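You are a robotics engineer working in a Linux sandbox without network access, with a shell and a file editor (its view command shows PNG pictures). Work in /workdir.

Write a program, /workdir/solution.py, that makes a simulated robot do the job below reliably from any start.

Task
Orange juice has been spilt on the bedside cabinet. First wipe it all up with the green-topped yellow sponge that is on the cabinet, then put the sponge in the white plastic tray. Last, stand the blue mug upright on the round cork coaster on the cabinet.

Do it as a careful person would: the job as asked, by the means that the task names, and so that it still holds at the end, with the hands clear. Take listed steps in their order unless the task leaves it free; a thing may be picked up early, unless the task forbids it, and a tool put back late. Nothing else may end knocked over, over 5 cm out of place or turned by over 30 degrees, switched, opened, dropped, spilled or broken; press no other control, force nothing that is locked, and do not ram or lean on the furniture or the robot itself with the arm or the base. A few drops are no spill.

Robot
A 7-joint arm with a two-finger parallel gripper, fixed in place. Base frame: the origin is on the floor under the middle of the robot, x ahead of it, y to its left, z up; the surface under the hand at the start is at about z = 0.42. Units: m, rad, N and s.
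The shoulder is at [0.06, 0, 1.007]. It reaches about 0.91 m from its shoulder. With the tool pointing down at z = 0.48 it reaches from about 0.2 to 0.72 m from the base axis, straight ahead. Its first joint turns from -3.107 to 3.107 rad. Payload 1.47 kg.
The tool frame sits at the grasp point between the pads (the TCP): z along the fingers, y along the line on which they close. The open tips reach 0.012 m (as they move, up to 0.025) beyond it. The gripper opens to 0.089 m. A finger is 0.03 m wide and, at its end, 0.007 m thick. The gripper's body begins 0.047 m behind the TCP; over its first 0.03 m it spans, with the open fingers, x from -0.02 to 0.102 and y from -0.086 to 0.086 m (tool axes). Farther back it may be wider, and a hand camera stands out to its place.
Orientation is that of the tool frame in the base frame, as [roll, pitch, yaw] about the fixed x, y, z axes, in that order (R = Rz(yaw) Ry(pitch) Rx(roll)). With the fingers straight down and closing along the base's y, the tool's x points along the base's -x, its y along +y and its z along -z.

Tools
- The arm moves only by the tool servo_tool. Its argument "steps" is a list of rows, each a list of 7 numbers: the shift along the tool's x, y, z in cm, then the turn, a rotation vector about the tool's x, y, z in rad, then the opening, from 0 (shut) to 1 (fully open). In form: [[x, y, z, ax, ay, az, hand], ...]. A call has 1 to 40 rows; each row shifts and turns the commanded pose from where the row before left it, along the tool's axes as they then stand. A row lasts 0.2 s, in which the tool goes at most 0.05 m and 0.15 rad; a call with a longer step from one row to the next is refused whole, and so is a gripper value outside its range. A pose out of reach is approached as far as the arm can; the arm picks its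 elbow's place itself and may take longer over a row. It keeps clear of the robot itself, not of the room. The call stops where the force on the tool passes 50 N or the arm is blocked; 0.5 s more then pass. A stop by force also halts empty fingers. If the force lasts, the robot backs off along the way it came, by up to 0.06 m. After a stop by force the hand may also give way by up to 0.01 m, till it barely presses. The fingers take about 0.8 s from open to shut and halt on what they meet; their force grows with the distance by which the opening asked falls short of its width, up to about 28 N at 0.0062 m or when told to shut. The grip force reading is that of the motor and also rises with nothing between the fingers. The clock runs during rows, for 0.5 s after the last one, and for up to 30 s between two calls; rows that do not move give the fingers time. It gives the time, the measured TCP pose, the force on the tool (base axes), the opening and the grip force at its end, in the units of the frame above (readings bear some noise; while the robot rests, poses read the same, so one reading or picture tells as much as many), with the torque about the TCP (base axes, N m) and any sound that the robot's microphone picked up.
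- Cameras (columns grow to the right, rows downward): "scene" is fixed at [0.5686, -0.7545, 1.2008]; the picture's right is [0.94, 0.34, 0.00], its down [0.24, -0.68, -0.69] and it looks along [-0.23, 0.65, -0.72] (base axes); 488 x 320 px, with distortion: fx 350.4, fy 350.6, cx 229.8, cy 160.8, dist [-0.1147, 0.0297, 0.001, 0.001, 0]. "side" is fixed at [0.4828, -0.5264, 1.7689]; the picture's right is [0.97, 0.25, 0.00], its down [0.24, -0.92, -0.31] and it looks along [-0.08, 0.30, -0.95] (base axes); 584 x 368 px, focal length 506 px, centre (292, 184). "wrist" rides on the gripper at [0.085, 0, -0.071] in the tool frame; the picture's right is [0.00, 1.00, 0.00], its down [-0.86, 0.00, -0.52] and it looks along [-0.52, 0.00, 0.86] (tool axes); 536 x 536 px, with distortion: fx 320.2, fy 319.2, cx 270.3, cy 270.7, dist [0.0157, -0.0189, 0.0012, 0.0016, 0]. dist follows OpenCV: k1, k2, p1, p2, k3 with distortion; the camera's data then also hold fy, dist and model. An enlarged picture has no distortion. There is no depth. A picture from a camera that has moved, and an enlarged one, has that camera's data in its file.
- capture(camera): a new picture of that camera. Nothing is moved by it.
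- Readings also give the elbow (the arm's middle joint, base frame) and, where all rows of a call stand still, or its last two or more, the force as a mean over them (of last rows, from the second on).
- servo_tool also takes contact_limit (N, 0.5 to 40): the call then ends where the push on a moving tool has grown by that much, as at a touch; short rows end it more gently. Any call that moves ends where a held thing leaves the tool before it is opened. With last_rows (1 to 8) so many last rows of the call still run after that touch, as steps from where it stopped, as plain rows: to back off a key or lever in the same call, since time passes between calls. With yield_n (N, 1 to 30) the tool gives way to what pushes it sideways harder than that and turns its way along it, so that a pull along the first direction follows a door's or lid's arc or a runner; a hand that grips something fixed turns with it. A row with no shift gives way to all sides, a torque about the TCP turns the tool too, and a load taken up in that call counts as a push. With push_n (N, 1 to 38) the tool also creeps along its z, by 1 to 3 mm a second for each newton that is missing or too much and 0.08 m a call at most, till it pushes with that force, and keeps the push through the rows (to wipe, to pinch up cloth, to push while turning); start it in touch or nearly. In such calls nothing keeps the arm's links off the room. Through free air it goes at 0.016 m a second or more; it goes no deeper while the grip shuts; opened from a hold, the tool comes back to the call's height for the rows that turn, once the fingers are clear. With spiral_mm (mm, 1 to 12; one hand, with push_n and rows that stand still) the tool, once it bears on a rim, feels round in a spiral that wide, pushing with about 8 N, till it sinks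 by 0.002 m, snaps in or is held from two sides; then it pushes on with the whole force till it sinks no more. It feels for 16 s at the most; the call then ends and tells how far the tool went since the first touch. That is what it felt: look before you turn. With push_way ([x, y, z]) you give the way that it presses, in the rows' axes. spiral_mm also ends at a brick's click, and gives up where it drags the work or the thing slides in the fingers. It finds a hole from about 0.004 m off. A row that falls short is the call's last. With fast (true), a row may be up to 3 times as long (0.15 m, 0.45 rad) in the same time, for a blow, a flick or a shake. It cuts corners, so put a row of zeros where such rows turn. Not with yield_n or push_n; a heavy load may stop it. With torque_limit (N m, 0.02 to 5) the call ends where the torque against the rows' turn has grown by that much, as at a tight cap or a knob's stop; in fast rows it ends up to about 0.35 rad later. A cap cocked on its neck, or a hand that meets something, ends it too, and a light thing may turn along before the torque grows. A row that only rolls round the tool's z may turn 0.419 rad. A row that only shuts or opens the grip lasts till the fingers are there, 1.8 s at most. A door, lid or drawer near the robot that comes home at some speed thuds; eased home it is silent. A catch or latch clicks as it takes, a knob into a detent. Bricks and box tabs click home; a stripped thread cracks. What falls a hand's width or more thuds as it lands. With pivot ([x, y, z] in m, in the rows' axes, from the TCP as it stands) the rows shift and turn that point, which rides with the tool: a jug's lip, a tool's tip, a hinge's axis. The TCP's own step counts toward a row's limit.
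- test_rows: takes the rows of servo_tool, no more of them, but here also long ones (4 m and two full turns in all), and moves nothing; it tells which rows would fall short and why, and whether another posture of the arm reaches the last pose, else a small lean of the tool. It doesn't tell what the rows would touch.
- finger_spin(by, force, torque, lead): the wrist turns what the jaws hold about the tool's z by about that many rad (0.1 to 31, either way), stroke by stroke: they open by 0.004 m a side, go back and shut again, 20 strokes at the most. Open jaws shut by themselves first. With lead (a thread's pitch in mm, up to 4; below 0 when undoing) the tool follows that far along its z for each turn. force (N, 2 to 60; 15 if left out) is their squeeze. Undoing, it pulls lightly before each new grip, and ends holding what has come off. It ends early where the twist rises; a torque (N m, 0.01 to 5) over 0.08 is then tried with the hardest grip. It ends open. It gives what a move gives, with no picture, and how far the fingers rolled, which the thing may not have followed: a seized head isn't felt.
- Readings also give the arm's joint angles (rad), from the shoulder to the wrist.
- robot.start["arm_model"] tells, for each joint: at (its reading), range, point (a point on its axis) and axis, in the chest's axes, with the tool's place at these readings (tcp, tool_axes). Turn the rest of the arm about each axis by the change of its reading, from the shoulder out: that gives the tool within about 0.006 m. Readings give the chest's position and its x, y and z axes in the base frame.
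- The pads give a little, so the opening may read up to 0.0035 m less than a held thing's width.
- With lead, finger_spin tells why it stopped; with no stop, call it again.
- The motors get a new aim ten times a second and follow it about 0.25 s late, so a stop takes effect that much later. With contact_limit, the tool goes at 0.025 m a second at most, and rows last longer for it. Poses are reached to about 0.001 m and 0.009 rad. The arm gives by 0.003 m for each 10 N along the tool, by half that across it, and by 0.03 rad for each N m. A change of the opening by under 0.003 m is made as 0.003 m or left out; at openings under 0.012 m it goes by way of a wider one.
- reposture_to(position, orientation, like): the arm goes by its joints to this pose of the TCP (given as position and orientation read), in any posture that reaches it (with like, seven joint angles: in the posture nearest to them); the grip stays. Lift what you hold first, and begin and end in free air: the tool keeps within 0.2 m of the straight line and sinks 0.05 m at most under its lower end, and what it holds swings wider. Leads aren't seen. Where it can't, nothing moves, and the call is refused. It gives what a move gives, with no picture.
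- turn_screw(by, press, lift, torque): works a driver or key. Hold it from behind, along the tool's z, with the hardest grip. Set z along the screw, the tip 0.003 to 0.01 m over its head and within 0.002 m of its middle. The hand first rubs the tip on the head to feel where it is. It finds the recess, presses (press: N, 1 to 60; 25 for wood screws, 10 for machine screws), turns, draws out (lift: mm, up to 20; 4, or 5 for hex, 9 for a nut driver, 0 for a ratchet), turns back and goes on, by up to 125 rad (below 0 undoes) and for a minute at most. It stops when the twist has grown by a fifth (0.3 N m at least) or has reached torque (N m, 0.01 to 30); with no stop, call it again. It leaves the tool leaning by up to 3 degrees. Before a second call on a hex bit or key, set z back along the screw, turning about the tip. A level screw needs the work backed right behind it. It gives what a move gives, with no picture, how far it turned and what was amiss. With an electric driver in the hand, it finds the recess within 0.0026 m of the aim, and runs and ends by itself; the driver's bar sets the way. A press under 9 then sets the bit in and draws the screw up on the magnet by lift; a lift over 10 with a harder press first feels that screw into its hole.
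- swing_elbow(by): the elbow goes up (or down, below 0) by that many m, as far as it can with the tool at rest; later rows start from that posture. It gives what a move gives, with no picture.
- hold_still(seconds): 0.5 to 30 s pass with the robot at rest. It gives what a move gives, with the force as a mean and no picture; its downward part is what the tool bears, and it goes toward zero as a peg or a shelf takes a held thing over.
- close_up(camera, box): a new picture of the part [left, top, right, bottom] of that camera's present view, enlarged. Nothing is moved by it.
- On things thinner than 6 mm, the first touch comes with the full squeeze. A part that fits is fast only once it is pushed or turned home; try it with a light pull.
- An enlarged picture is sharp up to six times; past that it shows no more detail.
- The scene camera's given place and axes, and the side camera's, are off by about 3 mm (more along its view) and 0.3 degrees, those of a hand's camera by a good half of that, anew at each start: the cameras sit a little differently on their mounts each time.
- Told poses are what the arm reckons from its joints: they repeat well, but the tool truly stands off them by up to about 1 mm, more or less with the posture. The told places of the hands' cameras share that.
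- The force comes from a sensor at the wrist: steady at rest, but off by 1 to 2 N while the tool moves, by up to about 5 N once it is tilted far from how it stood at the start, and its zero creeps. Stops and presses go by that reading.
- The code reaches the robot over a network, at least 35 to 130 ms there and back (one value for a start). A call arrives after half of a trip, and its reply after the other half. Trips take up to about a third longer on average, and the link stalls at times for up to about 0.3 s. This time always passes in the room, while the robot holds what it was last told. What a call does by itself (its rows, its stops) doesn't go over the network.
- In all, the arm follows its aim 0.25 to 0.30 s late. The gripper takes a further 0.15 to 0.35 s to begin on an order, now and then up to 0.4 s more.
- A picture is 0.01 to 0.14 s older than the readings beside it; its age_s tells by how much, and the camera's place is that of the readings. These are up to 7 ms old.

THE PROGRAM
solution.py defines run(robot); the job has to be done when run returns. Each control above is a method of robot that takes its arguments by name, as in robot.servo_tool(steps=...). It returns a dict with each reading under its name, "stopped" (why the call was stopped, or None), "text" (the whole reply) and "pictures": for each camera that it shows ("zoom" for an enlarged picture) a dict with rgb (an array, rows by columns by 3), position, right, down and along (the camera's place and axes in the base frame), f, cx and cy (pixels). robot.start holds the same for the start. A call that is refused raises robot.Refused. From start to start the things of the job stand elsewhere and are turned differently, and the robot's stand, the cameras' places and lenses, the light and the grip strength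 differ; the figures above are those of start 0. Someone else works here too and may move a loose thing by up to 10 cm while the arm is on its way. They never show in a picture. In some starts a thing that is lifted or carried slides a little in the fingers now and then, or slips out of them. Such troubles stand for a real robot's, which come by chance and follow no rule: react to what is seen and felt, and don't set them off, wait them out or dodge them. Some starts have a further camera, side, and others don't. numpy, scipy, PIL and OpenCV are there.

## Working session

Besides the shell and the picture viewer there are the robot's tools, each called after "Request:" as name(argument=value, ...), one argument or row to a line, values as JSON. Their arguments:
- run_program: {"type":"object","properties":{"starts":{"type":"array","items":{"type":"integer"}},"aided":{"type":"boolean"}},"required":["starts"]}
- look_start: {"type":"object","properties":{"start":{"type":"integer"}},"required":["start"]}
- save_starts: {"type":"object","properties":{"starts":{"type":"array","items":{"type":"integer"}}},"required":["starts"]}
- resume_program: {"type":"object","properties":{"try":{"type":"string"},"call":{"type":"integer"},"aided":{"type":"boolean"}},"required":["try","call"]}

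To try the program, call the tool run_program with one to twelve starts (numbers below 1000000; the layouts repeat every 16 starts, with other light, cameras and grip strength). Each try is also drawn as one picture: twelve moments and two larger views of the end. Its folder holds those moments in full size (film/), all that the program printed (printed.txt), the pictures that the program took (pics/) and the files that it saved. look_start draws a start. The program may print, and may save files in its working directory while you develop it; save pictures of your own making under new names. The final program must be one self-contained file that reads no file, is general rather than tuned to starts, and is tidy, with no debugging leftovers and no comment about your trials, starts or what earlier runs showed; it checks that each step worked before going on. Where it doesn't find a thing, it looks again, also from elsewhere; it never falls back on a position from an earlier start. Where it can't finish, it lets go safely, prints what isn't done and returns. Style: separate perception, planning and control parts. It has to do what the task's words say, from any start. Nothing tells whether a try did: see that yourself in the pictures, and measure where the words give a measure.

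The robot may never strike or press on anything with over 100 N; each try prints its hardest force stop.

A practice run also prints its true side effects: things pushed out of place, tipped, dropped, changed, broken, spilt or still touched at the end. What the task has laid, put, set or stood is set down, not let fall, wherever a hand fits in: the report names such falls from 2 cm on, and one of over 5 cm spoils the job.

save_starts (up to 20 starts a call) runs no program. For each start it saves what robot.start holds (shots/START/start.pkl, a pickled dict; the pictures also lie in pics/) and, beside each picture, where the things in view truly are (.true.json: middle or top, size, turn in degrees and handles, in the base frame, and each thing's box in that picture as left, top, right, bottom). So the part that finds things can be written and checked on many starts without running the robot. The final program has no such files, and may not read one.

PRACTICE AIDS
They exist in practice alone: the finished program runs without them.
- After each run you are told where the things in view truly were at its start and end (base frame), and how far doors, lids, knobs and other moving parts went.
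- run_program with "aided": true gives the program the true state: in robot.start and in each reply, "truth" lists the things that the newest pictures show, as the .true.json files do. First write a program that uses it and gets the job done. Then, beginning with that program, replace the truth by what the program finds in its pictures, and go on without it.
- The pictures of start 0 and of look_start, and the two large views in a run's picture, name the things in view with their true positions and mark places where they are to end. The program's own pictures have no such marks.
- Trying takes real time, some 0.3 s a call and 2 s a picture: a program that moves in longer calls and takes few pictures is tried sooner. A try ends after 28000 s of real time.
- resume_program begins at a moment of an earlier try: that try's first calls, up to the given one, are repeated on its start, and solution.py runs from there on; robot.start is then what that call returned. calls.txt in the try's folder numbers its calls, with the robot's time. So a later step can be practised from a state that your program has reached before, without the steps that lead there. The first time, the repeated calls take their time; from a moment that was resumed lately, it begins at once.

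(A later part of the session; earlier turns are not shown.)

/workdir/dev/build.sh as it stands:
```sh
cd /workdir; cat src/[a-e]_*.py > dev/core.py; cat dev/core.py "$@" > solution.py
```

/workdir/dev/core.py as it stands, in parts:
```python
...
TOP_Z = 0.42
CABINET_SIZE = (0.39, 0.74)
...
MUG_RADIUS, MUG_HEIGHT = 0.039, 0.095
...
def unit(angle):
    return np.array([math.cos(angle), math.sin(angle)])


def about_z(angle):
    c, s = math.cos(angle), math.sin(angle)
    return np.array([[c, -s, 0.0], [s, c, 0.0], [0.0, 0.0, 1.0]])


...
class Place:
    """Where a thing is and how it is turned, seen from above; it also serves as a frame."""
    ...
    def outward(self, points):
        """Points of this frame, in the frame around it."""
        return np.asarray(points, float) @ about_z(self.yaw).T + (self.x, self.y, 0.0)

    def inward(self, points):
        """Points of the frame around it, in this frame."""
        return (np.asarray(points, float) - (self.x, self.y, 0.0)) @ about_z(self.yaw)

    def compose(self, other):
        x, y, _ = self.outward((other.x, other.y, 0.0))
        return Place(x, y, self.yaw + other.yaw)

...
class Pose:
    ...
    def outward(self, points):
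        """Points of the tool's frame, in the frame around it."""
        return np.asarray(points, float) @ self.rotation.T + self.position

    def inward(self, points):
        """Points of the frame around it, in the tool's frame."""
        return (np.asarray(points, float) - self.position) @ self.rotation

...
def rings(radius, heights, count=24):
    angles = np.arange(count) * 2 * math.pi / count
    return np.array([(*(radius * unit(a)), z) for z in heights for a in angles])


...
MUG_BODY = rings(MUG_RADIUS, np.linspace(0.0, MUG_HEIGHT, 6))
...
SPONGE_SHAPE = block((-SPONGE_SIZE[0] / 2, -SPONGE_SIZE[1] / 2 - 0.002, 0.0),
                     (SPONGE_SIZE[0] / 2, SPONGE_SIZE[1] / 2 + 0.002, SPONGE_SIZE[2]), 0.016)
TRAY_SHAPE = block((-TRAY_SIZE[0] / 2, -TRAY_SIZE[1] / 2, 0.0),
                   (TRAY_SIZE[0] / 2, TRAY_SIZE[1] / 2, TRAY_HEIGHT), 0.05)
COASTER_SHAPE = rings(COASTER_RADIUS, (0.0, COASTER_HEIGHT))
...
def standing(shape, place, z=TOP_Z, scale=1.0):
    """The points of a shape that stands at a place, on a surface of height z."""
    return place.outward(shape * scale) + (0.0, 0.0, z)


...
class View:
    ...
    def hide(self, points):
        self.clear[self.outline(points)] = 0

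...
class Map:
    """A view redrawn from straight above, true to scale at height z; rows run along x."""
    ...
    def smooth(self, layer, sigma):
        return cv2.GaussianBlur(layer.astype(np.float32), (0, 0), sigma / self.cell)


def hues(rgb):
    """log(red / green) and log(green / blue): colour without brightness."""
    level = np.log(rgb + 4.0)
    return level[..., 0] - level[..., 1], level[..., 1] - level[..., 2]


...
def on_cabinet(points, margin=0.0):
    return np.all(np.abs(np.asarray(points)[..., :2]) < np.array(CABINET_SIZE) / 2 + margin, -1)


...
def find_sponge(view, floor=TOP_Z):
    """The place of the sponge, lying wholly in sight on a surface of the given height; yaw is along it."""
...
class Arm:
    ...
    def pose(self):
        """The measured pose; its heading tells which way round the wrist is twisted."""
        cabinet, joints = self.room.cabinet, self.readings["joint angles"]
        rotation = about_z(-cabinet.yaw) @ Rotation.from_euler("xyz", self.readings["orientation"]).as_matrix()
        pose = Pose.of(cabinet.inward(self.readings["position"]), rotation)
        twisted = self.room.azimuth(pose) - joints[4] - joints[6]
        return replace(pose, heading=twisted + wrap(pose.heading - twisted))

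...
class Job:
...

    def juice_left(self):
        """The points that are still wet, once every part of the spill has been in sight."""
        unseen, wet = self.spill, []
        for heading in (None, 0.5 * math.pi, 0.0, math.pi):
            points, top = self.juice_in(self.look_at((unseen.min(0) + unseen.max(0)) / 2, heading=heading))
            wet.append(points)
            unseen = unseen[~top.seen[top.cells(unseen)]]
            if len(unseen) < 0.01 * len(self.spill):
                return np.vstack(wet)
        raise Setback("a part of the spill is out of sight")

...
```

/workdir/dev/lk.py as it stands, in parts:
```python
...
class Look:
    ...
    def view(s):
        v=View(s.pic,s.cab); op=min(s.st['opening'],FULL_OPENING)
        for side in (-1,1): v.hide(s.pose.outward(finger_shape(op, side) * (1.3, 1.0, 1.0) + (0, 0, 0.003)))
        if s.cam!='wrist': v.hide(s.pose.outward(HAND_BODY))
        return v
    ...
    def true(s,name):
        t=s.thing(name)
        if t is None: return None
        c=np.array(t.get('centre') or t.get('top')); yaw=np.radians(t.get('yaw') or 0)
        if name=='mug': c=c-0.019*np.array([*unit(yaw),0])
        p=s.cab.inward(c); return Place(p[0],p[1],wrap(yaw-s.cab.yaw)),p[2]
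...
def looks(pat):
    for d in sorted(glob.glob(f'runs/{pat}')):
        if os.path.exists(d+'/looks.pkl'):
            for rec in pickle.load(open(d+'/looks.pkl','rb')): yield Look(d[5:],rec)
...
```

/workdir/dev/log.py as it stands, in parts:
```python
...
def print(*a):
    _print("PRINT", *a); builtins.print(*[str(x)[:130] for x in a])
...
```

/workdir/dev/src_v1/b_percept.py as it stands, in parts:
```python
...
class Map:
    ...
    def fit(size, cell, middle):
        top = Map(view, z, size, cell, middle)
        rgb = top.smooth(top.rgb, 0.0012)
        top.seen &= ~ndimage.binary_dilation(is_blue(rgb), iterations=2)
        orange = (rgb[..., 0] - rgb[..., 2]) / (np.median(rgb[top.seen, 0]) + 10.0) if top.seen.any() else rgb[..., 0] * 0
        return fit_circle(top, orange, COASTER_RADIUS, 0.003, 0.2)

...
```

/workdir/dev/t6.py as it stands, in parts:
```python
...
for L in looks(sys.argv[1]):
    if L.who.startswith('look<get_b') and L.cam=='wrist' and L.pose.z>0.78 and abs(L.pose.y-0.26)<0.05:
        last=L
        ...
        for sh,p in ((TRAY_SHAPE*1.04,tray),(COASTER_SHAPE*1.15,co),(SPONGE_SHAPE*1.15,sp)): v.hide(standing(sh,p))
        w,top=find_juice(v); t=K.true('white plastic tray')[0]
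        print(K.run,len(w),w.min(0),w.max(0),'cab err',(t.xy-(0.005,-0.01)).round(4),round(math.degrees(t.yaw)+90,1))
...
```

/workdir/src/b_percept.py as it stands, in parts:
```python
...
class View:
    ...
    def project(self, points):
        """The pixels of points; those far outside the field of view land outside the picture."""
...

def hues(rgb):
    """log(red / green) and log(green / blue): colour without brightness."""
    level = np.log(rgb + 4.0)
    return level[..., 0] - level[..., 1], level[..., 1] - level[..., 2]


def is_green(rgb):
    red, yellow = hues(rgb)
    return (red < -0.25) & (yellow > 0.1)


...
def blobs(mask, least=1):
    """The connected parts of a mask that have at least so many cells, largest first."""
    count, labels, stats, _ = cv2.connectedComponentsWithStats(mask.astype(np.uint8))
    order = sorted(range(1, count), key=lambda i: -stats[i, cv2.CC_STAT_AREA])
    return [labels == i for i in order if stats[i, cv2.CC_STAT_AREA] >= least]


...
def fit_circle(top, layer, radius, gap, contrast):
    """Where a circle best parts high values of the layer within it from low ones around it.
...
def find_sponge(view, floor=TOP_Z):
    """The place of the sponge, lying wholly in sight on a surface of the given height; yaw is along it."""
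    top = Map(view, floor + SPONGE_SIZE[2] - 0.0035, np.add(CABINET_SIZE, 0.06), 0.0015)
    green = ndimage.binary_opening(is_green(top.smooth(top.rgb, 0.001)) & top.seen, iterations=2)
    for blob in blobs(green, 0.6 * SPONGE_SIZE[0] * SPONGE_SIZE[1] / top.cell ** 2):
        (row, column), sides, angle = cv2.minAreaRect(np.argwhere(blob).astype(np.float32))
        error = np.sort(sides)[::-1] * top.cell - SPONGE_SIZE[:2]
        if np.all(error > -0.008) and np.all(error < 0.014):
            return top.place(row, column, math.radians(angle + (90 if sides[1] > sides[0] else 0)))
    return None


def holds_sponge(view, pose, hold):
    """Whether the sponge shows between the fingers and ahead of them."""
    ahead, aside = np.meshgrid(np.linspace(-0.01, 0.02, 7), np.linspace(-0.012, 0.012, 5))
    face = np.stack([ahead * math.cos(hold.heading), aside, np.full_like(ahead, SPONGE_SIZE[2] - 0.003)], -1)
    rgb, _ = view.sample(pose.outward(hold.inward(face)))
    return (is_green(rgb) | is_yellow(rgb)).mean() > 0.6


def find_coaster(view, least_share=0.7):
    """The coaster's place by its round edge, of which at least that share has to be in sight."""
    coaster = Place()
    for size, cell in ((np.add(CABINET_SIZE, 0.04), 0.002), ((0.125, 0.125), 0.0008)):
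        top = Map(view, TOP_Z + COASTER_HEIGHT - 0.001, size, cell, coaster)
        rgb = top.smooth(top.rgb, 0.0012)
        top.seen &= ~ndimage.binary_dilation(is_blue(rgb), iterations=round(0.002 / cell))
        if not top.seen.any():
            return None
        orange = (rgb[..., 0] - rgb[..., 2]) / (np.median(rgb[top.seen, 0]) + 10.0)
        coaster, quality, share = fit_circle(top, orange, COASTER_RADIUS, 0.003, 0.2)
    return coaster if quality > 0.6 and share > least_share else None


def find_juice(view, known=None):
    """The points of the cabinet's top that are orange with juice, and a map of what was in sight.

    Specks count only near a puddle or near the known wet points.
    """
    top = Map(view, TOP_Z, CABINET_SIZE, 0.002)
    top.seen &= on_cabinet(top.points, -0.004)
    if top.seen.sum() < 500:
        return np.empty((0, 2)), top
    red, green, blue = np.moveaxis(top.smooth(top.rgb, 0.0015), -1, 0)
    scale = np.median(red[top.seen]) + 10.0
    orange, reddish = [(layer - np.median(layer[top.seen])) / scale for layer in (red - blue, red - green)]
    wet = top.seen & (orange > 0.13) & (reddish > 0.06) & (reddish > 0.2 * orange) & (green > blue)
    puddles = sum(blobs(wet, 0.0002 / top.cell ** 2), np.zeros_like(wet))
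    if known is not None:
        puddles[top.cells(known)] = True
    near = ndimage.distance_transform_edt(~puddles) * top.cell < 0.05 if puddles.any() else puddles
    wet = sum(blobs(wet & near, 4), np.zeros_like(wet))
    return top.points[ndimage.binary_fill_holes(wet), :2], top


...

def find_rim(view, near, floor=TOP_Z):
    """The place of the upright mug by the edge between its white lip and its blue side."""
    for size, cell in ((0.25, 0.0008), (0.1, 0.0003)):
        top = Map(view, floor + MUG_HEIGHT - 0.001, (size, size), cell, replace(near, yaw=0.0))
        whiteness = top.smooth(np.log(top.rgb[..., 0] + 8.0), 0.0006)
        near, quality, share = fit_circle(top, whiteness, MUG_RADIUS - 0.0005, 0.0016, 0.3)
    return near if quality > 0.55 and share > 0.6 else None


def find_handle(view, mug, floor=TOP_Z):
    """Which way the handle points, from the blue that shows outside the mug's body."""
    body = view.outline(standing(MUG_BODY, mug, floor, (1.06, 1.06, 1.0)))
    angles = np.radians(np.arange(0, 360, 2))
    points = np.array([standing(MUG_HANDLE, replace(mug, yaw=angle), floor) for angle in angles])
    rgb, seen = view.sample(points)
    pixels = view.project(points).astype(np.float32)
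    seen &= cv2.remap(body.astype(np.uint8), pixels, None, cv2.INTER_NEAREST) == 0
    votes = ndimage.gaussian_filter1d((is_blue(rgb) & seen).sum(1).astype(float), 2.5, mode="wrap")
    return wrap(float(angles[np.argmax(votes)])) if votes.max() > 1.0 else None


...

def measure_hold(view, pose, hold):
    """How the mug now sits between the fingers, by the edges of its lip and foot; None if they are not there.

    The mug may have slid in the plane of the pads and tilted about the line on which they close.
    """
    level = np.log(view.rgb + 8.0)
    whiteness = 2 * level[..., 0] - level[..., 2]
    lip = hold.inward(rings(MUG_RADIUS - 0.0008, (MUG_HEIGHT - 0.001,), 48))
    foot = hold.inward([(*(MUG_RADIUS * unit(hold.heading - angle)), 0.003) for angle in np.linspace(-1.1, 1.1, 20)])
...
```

View /workdir/dev/o.png

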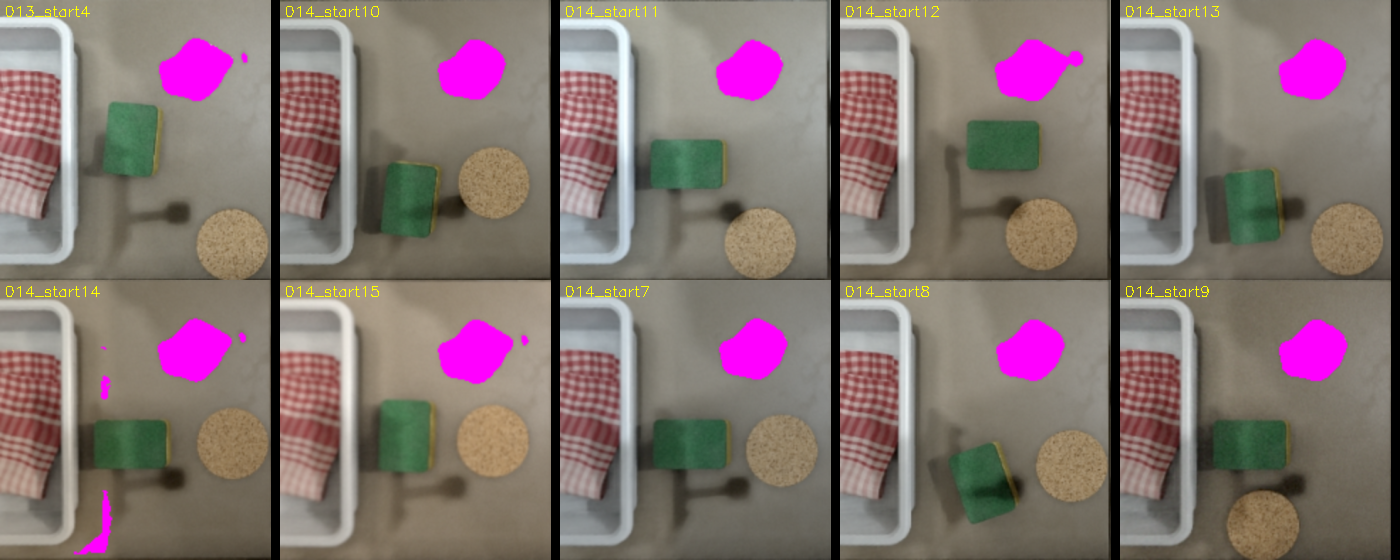

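```bash
cd /workdir && cat > dev/t7.py <<'EOF'
import sys; sys.path.insert(0,'dev')
from lk import *
def feats(v):
    top = Map(v, TOP_Z, CABINET_SIZE, 0.002); top.seen &= on_cabinet(top.points, -0.008)&(top.points[...,1]>0.14)
    rgb=top.smooth(top.rgb,0.0015); red,green,blue=np.moveaxis(rgb,-1,0); scale=np.median(red[top.seen])+10
    orange,reddish=[(l-np.median(l[top.seen]))/scale for l in (red-blue,red-green)]
    a,b=hues(rgb); sat=a+b; sat-=np.median(sat[top.seen])
    return top,orange,reddish,sat,red/scale
for L in looks(sys.argv[1]):
    first=L.who.startswith('look<get_b') and L.cam=='wrist' and L.pose.z>0.78 and abs(L.pose.y-0.26)<0.05 and abs(L.true('white plastic tray')[0].y)>0.004
    if not(first or 'juice_left' in L.who): continue
    v=L.view
    for sh,nm in ((TRAY_SHAPE*1.06,'white plastic tray'),(COASTER_SHAPE*1.2,'coaster')):
        if L.true(nm): v.hide(standing(sh,replace(L.true(nm)[0],yaw=0)))
    if first: v.hide(standing(SPONGE_SHAPE*1.15,find_sponge(v)))
    else: v.hide(L.pose.outward(L.hold.inward(SPONGE_SHAPE)*1.2))
    top,o,r,s,br=feats(v); d=np.linalg.norm(top.points[...,:2]-(-0.098,0.258),axis=-1)
    far=top.seen&((d>0.1)|(not first)); core=top.seen&(d<0.03)
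    m=far&(r>0.06)
    print(L.run,L.n,'first' if first else 'after','bare max orange %.2f sat %.2f'%(o[m].max() if m.any() else 0,s[m].max() if m.any() else 0), 'juice orange %s sat %s br %s'%(np.percentile(o[core],[5,50]).round(2),np.percentile(s[core],[5,50]).round(2),np.percentile(br[core],[5,50]).round(2)) if first else '')
EOF
python3 dev/t7.py '01[0134]_*'
```

```text
010_start0 3 first bare max orange 0.00 sat 0.00 juice orange [0.44 0.52] sat [0.47 0.57] br [1.18 1.24]
011_start1 4 first bare max orange 0.00 sat 0.00 juice orange [0.29 0.49] sat [0.22 0.53] br [1.12 1.25]
011_start2 2 first bare max orange 0.00 sat 0.00 juice orange [0.17 0.52] sat [0.19 0.55] br [1.   1.28]
011_start2 3 first bare max orange 0.00 sat 0.00 juice orange [0.44 0.52] sat [0.47 0.54] br [1.21 1.29]
011_start3 3 first bare max orange 0.00 sat 0.00 juice orange [0.34 0.52] sat [0.4  0.58] br [1.08 1.23]
011_start4 4 first bare max orange 0.00 sat 0.00 juice orange [0.42 0.53] sat [0.46 0.55] br [1.17 1.27]
011_start5 3 first bare max orange 0.00 sat 0.00 juice orange [0.44 0.53] sat [0.47 0.55] br [1.2  1.27]
011_start6 4 first bare max orange 0.00 sat 0.00 juice orange [0.38 0.48] sat [0.41 0.55] br [1.09 1.18]
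013_start4 8 first bare max orange 0.00 sat 0.00 juice orange [0.42 0.52] sat [0.44 0.53] br [1.18 1.27]
013_start4 36 after bare max orange 0.00 sat 0.00 
014_start10 7 first bare max orange 0.00 sat 0.00 juice orange [0.37 0.5 ] sat [0.39 0.59] br [1.1  1.18]
014_start10 37 after bare max orange 0.00 sat 0.00 
014_start11 8 first bare max orange 0.00 sat 0.00 juice orange [0.39 0.49] sat [0.42 0.54] br [1.14 1.19]
014_start11 33 after bare max orange 0.00 sat 0.00 
014_start12 8 first bare max orange 0.00 sat 0.00 juice orange [0.44 0.52] sat [0.46 0.56] br [1.19 1.25]
014_start12 38 after bare max orange 0.00 sat 0.00 
014_start13 8 first bare max orange 0.00 sat 0.00 juice orange [0.34 0.48] sat [0.33 0.55] br [1.09 1.18]
014_start13 36 after bare max orange 0.00 sat 0.00 
014_start14 8 first bare max orange 0.00 sat 0.00 juice orange [0.4  0.52] sat [0.43 0.58] br [1.14 1.23]
014_start14 73 after bare max orange 0.00 sat 0.00 
014_start14 77 after bare max orange 0.00 sat 0.00 
014_start14 80 after bare max orange 0.00 sat 0.00 
014_start14 84 after bare max orange 0.00 sat 0.00 
014_start15 8 first bare max orange 0.00 sat 0.00 juice orange [0.29 0.46] sat [0.23 0.51] br [1.06 1.21]
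014_start15 132 after bare max orange 0.00 sat 0.00 
014_start7 8 first bare max orange 0.00 sat 0.00 juice orange [0.42 0.53] sat [0.43 0.57] br [1.12 1.22]
014_start7 52 after bare max orange 0.00 sat 0.00 
014_start8 7 first bare max orange 0.00 sat 0.00 juice orange [0.38 0.5 ] sat [0.4  0.56] br [1.13 1.2 ]
014_start8 49 after bare max orange 0.00 sat 0.00 
014_start9 7 first bare max orange 0.00 sat 0.00 juice orange [0.42 0.59] sat [0.5  0.65] br [1.12 1.27]
014_start9 70 after bare max orange 0.00 sat 0.00 
```

```bash
cd /workdir && cat > dev/t8.py <<'EOF'
import sys; sys.path.insert(0,'dev')
from lk import *
it=[]; seen=set()
for L in looks('01[34]_*'):
    if L.who.startswith('look<get_b') and L.cam=='wrist' and L.pose.z>0.78 and abs(L.pose.y-0.26)<0.05 and L.run not in seen:
        seen.add(L.run); t=L.true('white plastic tray')[0]; c=replace(t,yaw=t.yaw+math.pi/2).compose(Place(-0.005,0.01)); v=L.view
        top=Map(v,TOP_Z,(0.46,0.8),0.001,c); lev=np.log(top.rgb.min(-1)+8)
        prof=lev[:,560:740].mean(1); d=np.gradient(prof); x=(np.arange(len(d))-top.half[0])*0.001
        pk=lambda lo,hi,d,x:[(round(x[i],3),round(d[i],2)) for i in range(1,len(d)-1) if lo<x[i]<hi and abs(d[i])>0.04 and abs(d[i])>=abs(d[i-1]) and abs(d[i])>=abs(d[i+1])]
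        py=np.gradient(lev[60:330,:].mean(0)); y=(np.arange(len(py))-top.half[1])*0.001
        print(L.run,'front',[(float(a),float(b)) for a,b in pk(-0.22,-0.17,d,x)],'back',[(float(a),float(b)) for a,b in pk(0.17,0.22,d,x)],'bed',[(float(a),float(b)) for a,b in pk(0.35,0.39,py,y)])
EOF
python3 dev/t8.py
```

```text
013_start4 front [(-0.197, 0.46000000834465027)] back [(0.198, -0.28999999165534973), (0.204, 0.05000000074505806)] bed [(0.371, -0.6499999761581421), (0.375, 0.4399999976158142), (0.386, -0.1599999964237213)]
014_start10 front [(-0.191, 0.47999998927116394)] back [(0.201, -0.3199999928474426)] bed [(0.369, -0.6299999952316284), (0.372, 0.4300000071525574), (0.381, -0.17000000178813934)]
014_start11 front [(-0.19, 0.44999998807907104)] back [(0.202, -0.33000001311302185), (0.205, 0.05999999865889549), (0.209, 0.05000000074505806)] bed [(0.367, -0.5699999928474426), (0.371, 0.3799999952316284), (0.382, -0.14000000059604645)]
014_start12 front [(-0.217, 0.03999999910593033), (-0.209, -0.05999999865889549), (-0.197, 0.41999998688697815)] back [(0.196, -0.3100000023841858), (0.199, 0.05000000074505806), (0.203, 0.05000000074505806)] bed [(0.369, -0.6299999952316284), (0.372, 0.44999998807907104), (0.383, -0.15000000596046448)]
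014_start13 front [(-0.195, 0.4099999964237213)] back [(0.2, -0.2800000011920929), (0.206, 0.05000000074505806)] bed [(0.37, -0.699999988079071), (0.372, 0.4399999976158142), (0.383, -0.15000000596046448)]
014_start14 front [(-0.198, 0.41999998688697815)] back [(0.194, -0.27000001072883606)] bed [(0.369, -0.6200000047683716), (0.372, 0.4699999988079071), (0.381, -0.14000000059604645), (0.383, -0.15000000596046448)]
014_start15 front [(-0.2, 0.2800000011920929)] back [(0.197, -0.1899999976158142)] bed [(0.371, -0.38999998569488525), (0.374, 0.23999999463558197), (0.383, -0.15000000596046448)]
014_start7 front [(-0.215, 0.05000000074505806), (-0.208, -0.05000000074505806), (-0.195, 0.38999998569488525)] back [(0.202, -0.2800000011920929)] bed [(0.371, -0.6200000047683716), (0.374, 0.41999998688697815), (0.386, -0.10999999940395355)]
014_start8 front [(-0.204, -0.05000000074505806), (-0.19, 0.4099999964237213)] back [(0.203, -0.33000001311302185), (0.206, 0.03999999910593033)] bed [(0.368, -0.7900000214576721), (0.371, 0.5199999809265137), (0.377, -0.09000000357627869), (0.382, -0.18000000715255737)]
014_start9 front [(-0.194, 0.3799999952316284)] back [(0.2, -0.27000001072883606), (0.206, 0.05000000074505806)] bed [(0.368, -0.6600000262260437), (0.371, 0.4699999988079071), (0.381, -0.15000000596046448)]
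```

```bash
cd /workdir && python3 - <<'EOF'
p='/workdir/src/b_percept.py'; s=open(p).read()
def rep(a,b):
    global s
    assert s.count(a)==1,(a,s.count(a)); s=s.replace(a,b)
rep('''def hues(rgb):
    """log(red / green) and log(green / blue): colour without brightness."""
    level = np.log(rgb + 4.0)''','''def hues(rgb, grain=4.0):
    """log(red / green) and log(green / blue): colour without brightness."""
    level = np.log(rgb + grain)''')
rep('''    red, yellow = hues(rgb)
    return (red < -0.25) & (yellow > 0.1)''','''    red, yellow = hues(rgb, 0.7)
    return (red < -0.27) & (yellow > 0.1)''')
i=s.index('def holds_sponge'); j=s.index('def find_coaster'); s=s[:i]+s[j:]
rep('''    green = ndimage.binary_opening(is_green(top.smooth(top.rgb, 0.001)) & top.seen, iterations=2)
''','''    green = ndimage.binary_opening(ndimage.binary_fill_holes(is_green(top.smooth(top.rgb, 0.001)) & top.seen), iterations=2)
''')
rep('''    wet = top.seen & (orange > 0.13) & (reddish > 0.06) & (reddish > 0.2 * orange) & (green > blue)
    puddles = sum(blobs(wet, 0.0002 / top.cell ** 2), np.zeros_like(wet))
''','''    wet = top.seen & (orange > 0.19) & (reddish > 0.08) & (reddish > 0.2 * orange) & (green > blue)
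    puddles = sum(blobs(wet & (orange > 0.3), 0.0002 / top.cell ** 2), np.zeros_like(wet))
''')
rep('''    wet = sum(blobs(wet & near, 4), np.zeros_like(wet))
''','''    wet = sum(blobs(wet & near, 3), np.zeros_like(wet))
    top.seen &= red > 0.55 * scale
''')
rep("and a map of what was in sight.","and a map of what was in sight and well lit.")
i=s.index('def find_rim'); j=s.index('def find_handle')
s=s[:i]+'''def find_rim(view, near, floor=TOP_Z):
    """The place of the upright mug by the edge between its white lip and its blue side."""
    for size, cell, gap, radii in ((0.25, 0.0008, 0.002, (0.0385, 0.04)), (0.1, 0.0004, 0.0016, (0.0375, 0.0385, 0.0395, 0.0405))):
        top = Map(view, floor + MUG_HEIGHT - 0.001, (size, size), cell, replace(near, yaw=0.0))
        level = np.log(top.rgb + 8.0)
        whiteness = top.smooth(1.5 * level[..., 0] - 0.5 * level[..., 2], 0.0006)
        near, quality, share = max((fit_circle(top, whiteness, radius, gap, 0.3) for radius in radii), key=lambda fit: fit[1] * fit[2])
    return near if quality > 0.5 and share > 0.6 else None


'''+s[j:]
i=s.index('def measure_hold')
s=s[:i]+'''def measure_slide(view, pose, hold, tilting=True):
    """How far the mug is shifted (in the tool's axes) and tilted from where the hold has it; None if it is not seen.

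    It goes by the edges of the lip and the foot.  The mug can tilt only about the line on which the fingers close.
    """
    level = np.log(view.rgb + 8.0)
    whiteness = 2 * level[..., 0] - level[..., 2]
    lip = hold.inward(rings(MUG_RADIUS - 0.0008, (MUG_HEIGHT - 0.001,), 48))
    foot = hold.inward([(*(MUG_RADIUS * unit(hold.heading - angle)), 0.003) for angle in np.linspace(-1.1, 1.1, 20)])

    def fits(slides, gap):
        ahead, aside, drop, tilt = slides.T[..., None]
        layer, contrasts = cv2.GaussianBlur(whiteness, (0, 0), gap / 2), []
        for edge in (lip, foot):
            x = np.cos(tilt) * edge[:, 0] + np.sin(tilt) * edge[:, 2] + ahead
            z = np.cos(tilt) * edge[:, 2] - np.sin(tilt) * edge[:, 0] + drop
            pixels = view.project(pose.outward(np.stack([x, edge[:, 1] + aside, z], -1)))
            tangent = np.gradient(pixels, axis=1)
            normal = tangent[..., ::-1] * (1, -1) / np.linalg.norm(tangent, axis=-1, keepdims=True)
            light, dark = (cv2.remap(layer, (pixels + side * gap * normal).astype(np.float32), None, cv2.INTER_LINEAR,
                                     borderMode=cv2.BORDER_REPLICATE) for side in (1, -1))
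            contrasts.append(np.tanh(np.maximum(light - dark, 0) / 0.8))
        return np.hstack(contrasts).mean(1) - 2.0 * slides[:, 3] ** 2

    near, fine = np.arange(-0.008, 0.0081, 0.001), np.linspace(-0.002, 0.002, 9)
    wide = (np.arange(-0.02, 0.021, 0.0015), [0.0], np.arange(-0.008, 0.05, 0.0015), np.arange(-0.27, 0.28, 0.03))
    best = np.zeros(4)
    for gap, steps in ((5.0, wide if tilting else (near, near, near, [0.0])),
                       (3.0, (1.5 * fine, fine[::2], 1.5 * fine, 20 * fine if tilting else [0.0]))):
        slides = best + np.array(list(itertools.product(*steps)))
        quality = fits(slides, gap)
        best = slides[np.argmax(quality)]
    return (best[:3], best[3]) if quality.max() > 0.3 else None

'''
open(p,'w').write(s)
EOF
sh dev/build.sh; cat > dev/t9.py <<'EOF'
import sys,time; sys.path.insert(0,'dev')
from lk import *
pat=sys.argv[1]
print('--- sponge'); E=[]
for L in looks(pat):
    if L.cam=='wrist' and L.hold is None and ('take_sponge' in L.who):
        s,z=L.true('sponge'); f=find_sponge(L.view,z-0.016)
        if f is None: print('none',L.run,L.n)
        else: E.append(f.xy-s.xy)
print(len(E),np.abs(E).max(0),np.std(E,0))
print('--- rim'); E=[]
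for L in looks(pat):
    if 'take_mug' in L.who and 'close_in' in L.who or L.who.startswith('look<look_at<stand_mug'):
        m,z=L.true('mug'); r=find_rim(L.view,m,z-0.0475)
        if r is None: print('none',L.run,L.n)
        else: E.append((about_z(-L.pose.heading)@[*(r.xy-m.xy),0])[:2])
print(len(E),np.abs(E).max(0),np.std(E,0))
print('--- final coaster')
for L in looks(pat):
    if L.who.startswith('look<look_at<stand_mug'):
        m,z=L.true('mug'); c,_=L.true('coaster'); v=L.view; r=find_rim(v,m,0.426); v.hide(standing(MUG_BODY*(1.06,1.06,1),r,0.426)); f=find_coaster(v,0.2)
        print(L.run,L.n,'true off',((m.xy-c.xy)*1000).round(1),'seen off',f and ((r.xy-f.xy)*1000).round(1))
EOF
python3 dev/t9.py '01[34]_*'
```

```text
--- sponge
66 [0.00425 0.003  ] [0.0016299  0.00167794]
--- rim
63 [0.0039473  0.00421844] [0.00187682 0.00131665]
--- final coaster
013_start4 83 true off [-6.6 -2.2] seen off None
014_start10 83 true off [0.8 1.6] seen off [0.4 2.2]
014_start10 115 true off [-0.2 -1.4] seen off None
014_start10 147 true off [ 2.8 -1.4] seen off None
014_start10 179 true off [1.3 0.1] seen off None
014_start10 211 true off [-0.7 -0.9] seen off [-1.5 -0.9]
014_start10 243 true off [0.3 0.1] seen off None
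014_start10 275 true off [ 2.3 -3.9] seen off None
014_start10 307 true off [ 4.5 -4.7] seen off None
014_start11 79 true off [-4.   0.8] seen off [-3.4  1.6]
014_start13 85 true off [-4.3  2.1] seen off [-2.5  0.7]
014_start15 254 true off [-5.7  4.7] seen off None
014_start8 115 true off [-0.5 -2.4] seen off [-2.1  0.2]
014_start8 148 true off [-0.5 -4.5] seen off None
014_start9 116 true off [-4.1 -0.1] seen off None
```

```bash
cd /workdir && ls && ls dev src runs | head -100 && wc -l src/*.py && cat src/a_head.py
```

```text
dev
pics
runs
shots
solution.py
src
start0
dev:
base.py
build.sh
core.py
dump.py
exp1.py
fk.py
geo.py
hand.py
lk.py
log.py
m_scene.png
m_side.png
m_wrist.png
mont.py
o.png
o2.png
probe.py
sheet.py
src_v1
summ.py
survey.py
t.py
t2.py
t3.py
t4.py
t5.py
t6.py
t7.py
t8.py
t9.py
tr.py

runs:
002_start0
003_start0
004_start0
005_start0
006_start0
008_start0
009_start10
009_start12
009_start13
009_start3
009_start5
009_start9
010_start0
011_start1
011_start2
011_start3
011_start4
011_start5
011_start6
012_start0
013_start4
014_start10
014_start11
014_start12
014_start13
014_start14
014_start15
014_start7
014_start8
014_start9
015_start12

src:
a_head.py
b_percept.py
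c_plan.py
d_control.py
e_job.py
  188 src/a_head.py
  291 src/b_percept.py
  262 src/c_plan.py
  128 src/d_control.py
  282 src/e_job.py
 1151 total
"""Wipe up the juice with the sponge, put the sponge in the tray, stand the mug on the coaster.

The file has five parts: models, perception, planning, control and the job itself.
Lengths are in m, angles in rad.  Places are given in the cabinet's frame: the origin lies
under the middle of its top, x points to the wall, y along the wall to the bed, z up from the floor.
"""
import itertools
import math
from contextlib import suppress
from dataclasses import astuple, dataclass, replace
from functools import cached_property, lru_cache

import cv2
import numpy as np
from scipy import ndimage, optimize
from scipy.spatial.transform import Rotation

# ======================================================================================
# Models: the sizes of things, frames and poses
# ======================================================================================

TOP_Z = 0.42
CABINET_SIZE = (0.39, 0.74)
TRAY_SIZE, TRAY_HEIGHT, TRAY_WALL, TRAY_FLOOR = (0.303, 0.255), 0.06, 0.028, 0.008
SPONGE_SIZE = (0.09, 0.06, 0.032)
COASTER_RADIUS, COASTER_HEIGHT = 0.05, 0.006
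MUG_RADIUS, MUG_HEIGHT = 0.039, 0.095
FULL_OPENING = 0.0887


class Setback(Exception):
    """Something did not go as planned; the step has to be begun afresh."""


def wrap(angle):
    return (angle + math.pi) % (2 * math.pi) - math.pi


def unit(angle):
    return np.array([math.cos(angle), math.sin(angle)])


def about_z(angle):
    c, s = math.cos(angle), math.sin(angle)
    return np.array([[c, -s, 0.0], [s, c, 0.0], [0.0, 0.0, 1.0]])


@dataclass(frozen=True)
class Place:
    """Where a thing is and how it is turned, seen from above; it also serves as a frame."""
    x: float = 0.0
    y: float = 0.0
    yaw: float = 0.0

    @property
    def xy(self):
        return np.array([self.x, self.y])

    def outward(self, points):
        """Points of this frame, in the frame around it."""
        return np.asarray(points, float) @ about_z(self.yaw).T + (self.x, self.y, 0.0)

    def inward(self, points):
        """Points of the frame around it, in this frame."""
        return (np.asarray(points, float) - (self.x, self.y, 0.0)) @ about_z(self.yaw)

    def compose(self, other):
        x, y, _ = self.outward((other.x, other.y, 0.0))
        return Place(x, y, self.yaw + other.yaw)

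    def distance(self, other):
        return math.hypot(self.x - other.x, self.y - other.y)


@dataclass(frozen=True)
class Pose:
    """A pose of the tool in the cabinet's frame or, as a hold, in the frame of the thing that it holds.

    heading is where the camera's side of the hand points.  With lean and roll at 0 the fingers point
    straight down.  With lean above 0 the wrist tilts away from the camera's side; roll tilts it sideways.
    """
    x: float
    y: float
    z: float
    heading: float
    lean: float = 0.0
    roll: float = 0.0

    @classmethod
    def of(cls, position, rotation):
        roll, pitch, heading = Rotation.from_matrix(rotation).as_euler("xyz")
        return cls(*position, heading, -pitch, wrap(roll - math.pi))

    @property
    def position(self):
        return np.array([self.x, self.y, self.z])

    @cached_property
    def rotation(self):
        return Rotation.from_euler("xyz", (math.pi + self.roll, -self.lean, self.heading)).as_matrix()

    def at(self, z):
        return replace(self, z=z)

    def shifted(self, dx=0.0, dy=0.0, dz=0.0):
        return replace(self, x=self.x + dx, y=self.y + dy, z=self.z + dz)

    def outward(self, points):
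        """Points of the tool's frame, in the frame around it."""
        return np.asarray(points, float) @ self.rotation.T + self.position

    def inward(self, points):
        """Points of the frame around it, in the tool's frame."""
        return (np.asarray(points, float) - self.position) @ self.rotation

    def on(self, place, floor):
        """Where this hold on a thing puts the tool when the thing stands at the place, on a floor of that height."""
        x, y, z = place.outward(self.position)
        return replace(self, x=x, y=y, z=z + floor, heading=self.heading + place.yaw)


def block(low, high, spacing=0.012):
    """Points all over the faces of a box."""
    axes = [np.linspace(a, b, max(2, math.ceil(abs(b - a) / spacing) + 1)) for a, b in zip(low, high)]
    points = np.stack(np.meshgrid(*axes, indexing="ij"), -1)
    inner = np.zeros(points.shape[:3], bool)
    inner[1:-1, 1:-1, 1:-1] = True
    return points[~inner]


def rings(radius, heights, count=24):
    angles = np.arange(count) * 2 * math.pi / count
    return np.array([(*(radius * unit(a)), z) for z in heights for a in angles])


def finger_shape(opening, side):
    """Points on one finger with its knuckle, in the tool's frame."""
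    ahead = 0.013 * (1 - (opening / FULL_OPENING) ** 2.5)
    profile = [(0.012, 0.007, 0.015), (0.0, 0.011, 0.015), (-0.015, 0.014, 0.015), (-0.03, 0.02, 0.015),
               (-0.045, 0.028, 0.012), (-0.062, 0.042, 0.008), (-0.075, 0.042, 0.008)]
    return np.array([(x, side * (opening / 2 + y), z + ahead)
                     for z, thickness, half in profile for x in (-half, 0.0, half) for y in (0.0, thickness)])


PALM_SHAPE = block((-0.022, -0.05, -0.13), (0.022, 0.05, -0.047), 0.02)
HAND_BODY = np.vstack([PALM_SHAPE,
                       block((-0.057, -0.018, -0.125), (-0.03, 0.018, -0.083), 0.02),
                       block((0.068, -0.017, -0.095), (0.102, 0.017, -0.052), 0.017),
                       rings(0.041, np.arange(-0.13, -0.31, -0.025), 12)])


@lru_cache(maxsize=16)
def hand_shape(opening):
    return np.vstack([HAND_BODY, finger_shape(opening, -1), finger_shape(opening, 1)])


# A mug that stands at the origin with its handle along x.
MUG_BODY = rings(MUG_RADIUS, np.linspace(0.0, MUG_HEIGHT, 6))
MUG_HANDLE = np.array([(0.046, 0, 0.075), (0.054, 0, 0.078), (0.062, 0, 0.076), (0.069, 0, 0.069),
                       (0.072, 0, 0.058), (0.070, 0, 0.046), (0.063, 0, 0.035), (0.053, 0, 0.027)])
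HANDLE_SHAPE = np.vstack([MUG_HANDLE + (0.005, y, 0.0) for y in (-0.007, 0.007)])
MUG_SHAPE = np.vstack([MUG_BODY, HANDLE_SHAPE])
SPONGE_SHAPE = block((-SPONGE_SIZE[0] / 2, -SPONGE_SIZE[1] / 2 - 0.002, 0.0),
                     (SPONGE_SIZE[0] / 2, SPONGE_SIZE[1] / 2 + 0.002, SPONGE_SIZE[2]), 0.016)
TRAY_SHAPE = block((-TRAY_SIZE[0] / 2, -TRAY_SIZE[1] / 2, 0.0),
                   (TRAY_SIZE[0] / 2, TRAY_SIZE[1] / 2, TRAY_HEIGHT), 0.05)
COASTER_SHAPE = rings(COASTER_RADIUS, (0.0, COASTER_HEIGHT))


@dataclass(frozen=True, eq=False)
class Thing:
    """A thing to carry."""
    name: str
    shape: np.ndarray
    bulges: np.ndarray  # the points that take up other room as it is turned
    touch: float  # the force that tells that it has come down, in N
    sag: float  # how far it may hang below where it is thought to


SPONGE = Thing("sponge", SPONGE_SHAPE, SPONGE_SHAPE, 2.0, 0.03)
MUG = Thing("mug", MUG_SHAPE, HANDLE_SHAPE, 3.0, 0.009)


def standing(shape, place, z=TOP_Z, scale=1.0):
    """The points of a shape that stands at a place, on a surface of height z."""
    return place.outward(shape * scale) + (0.0, 0.0, z)
```

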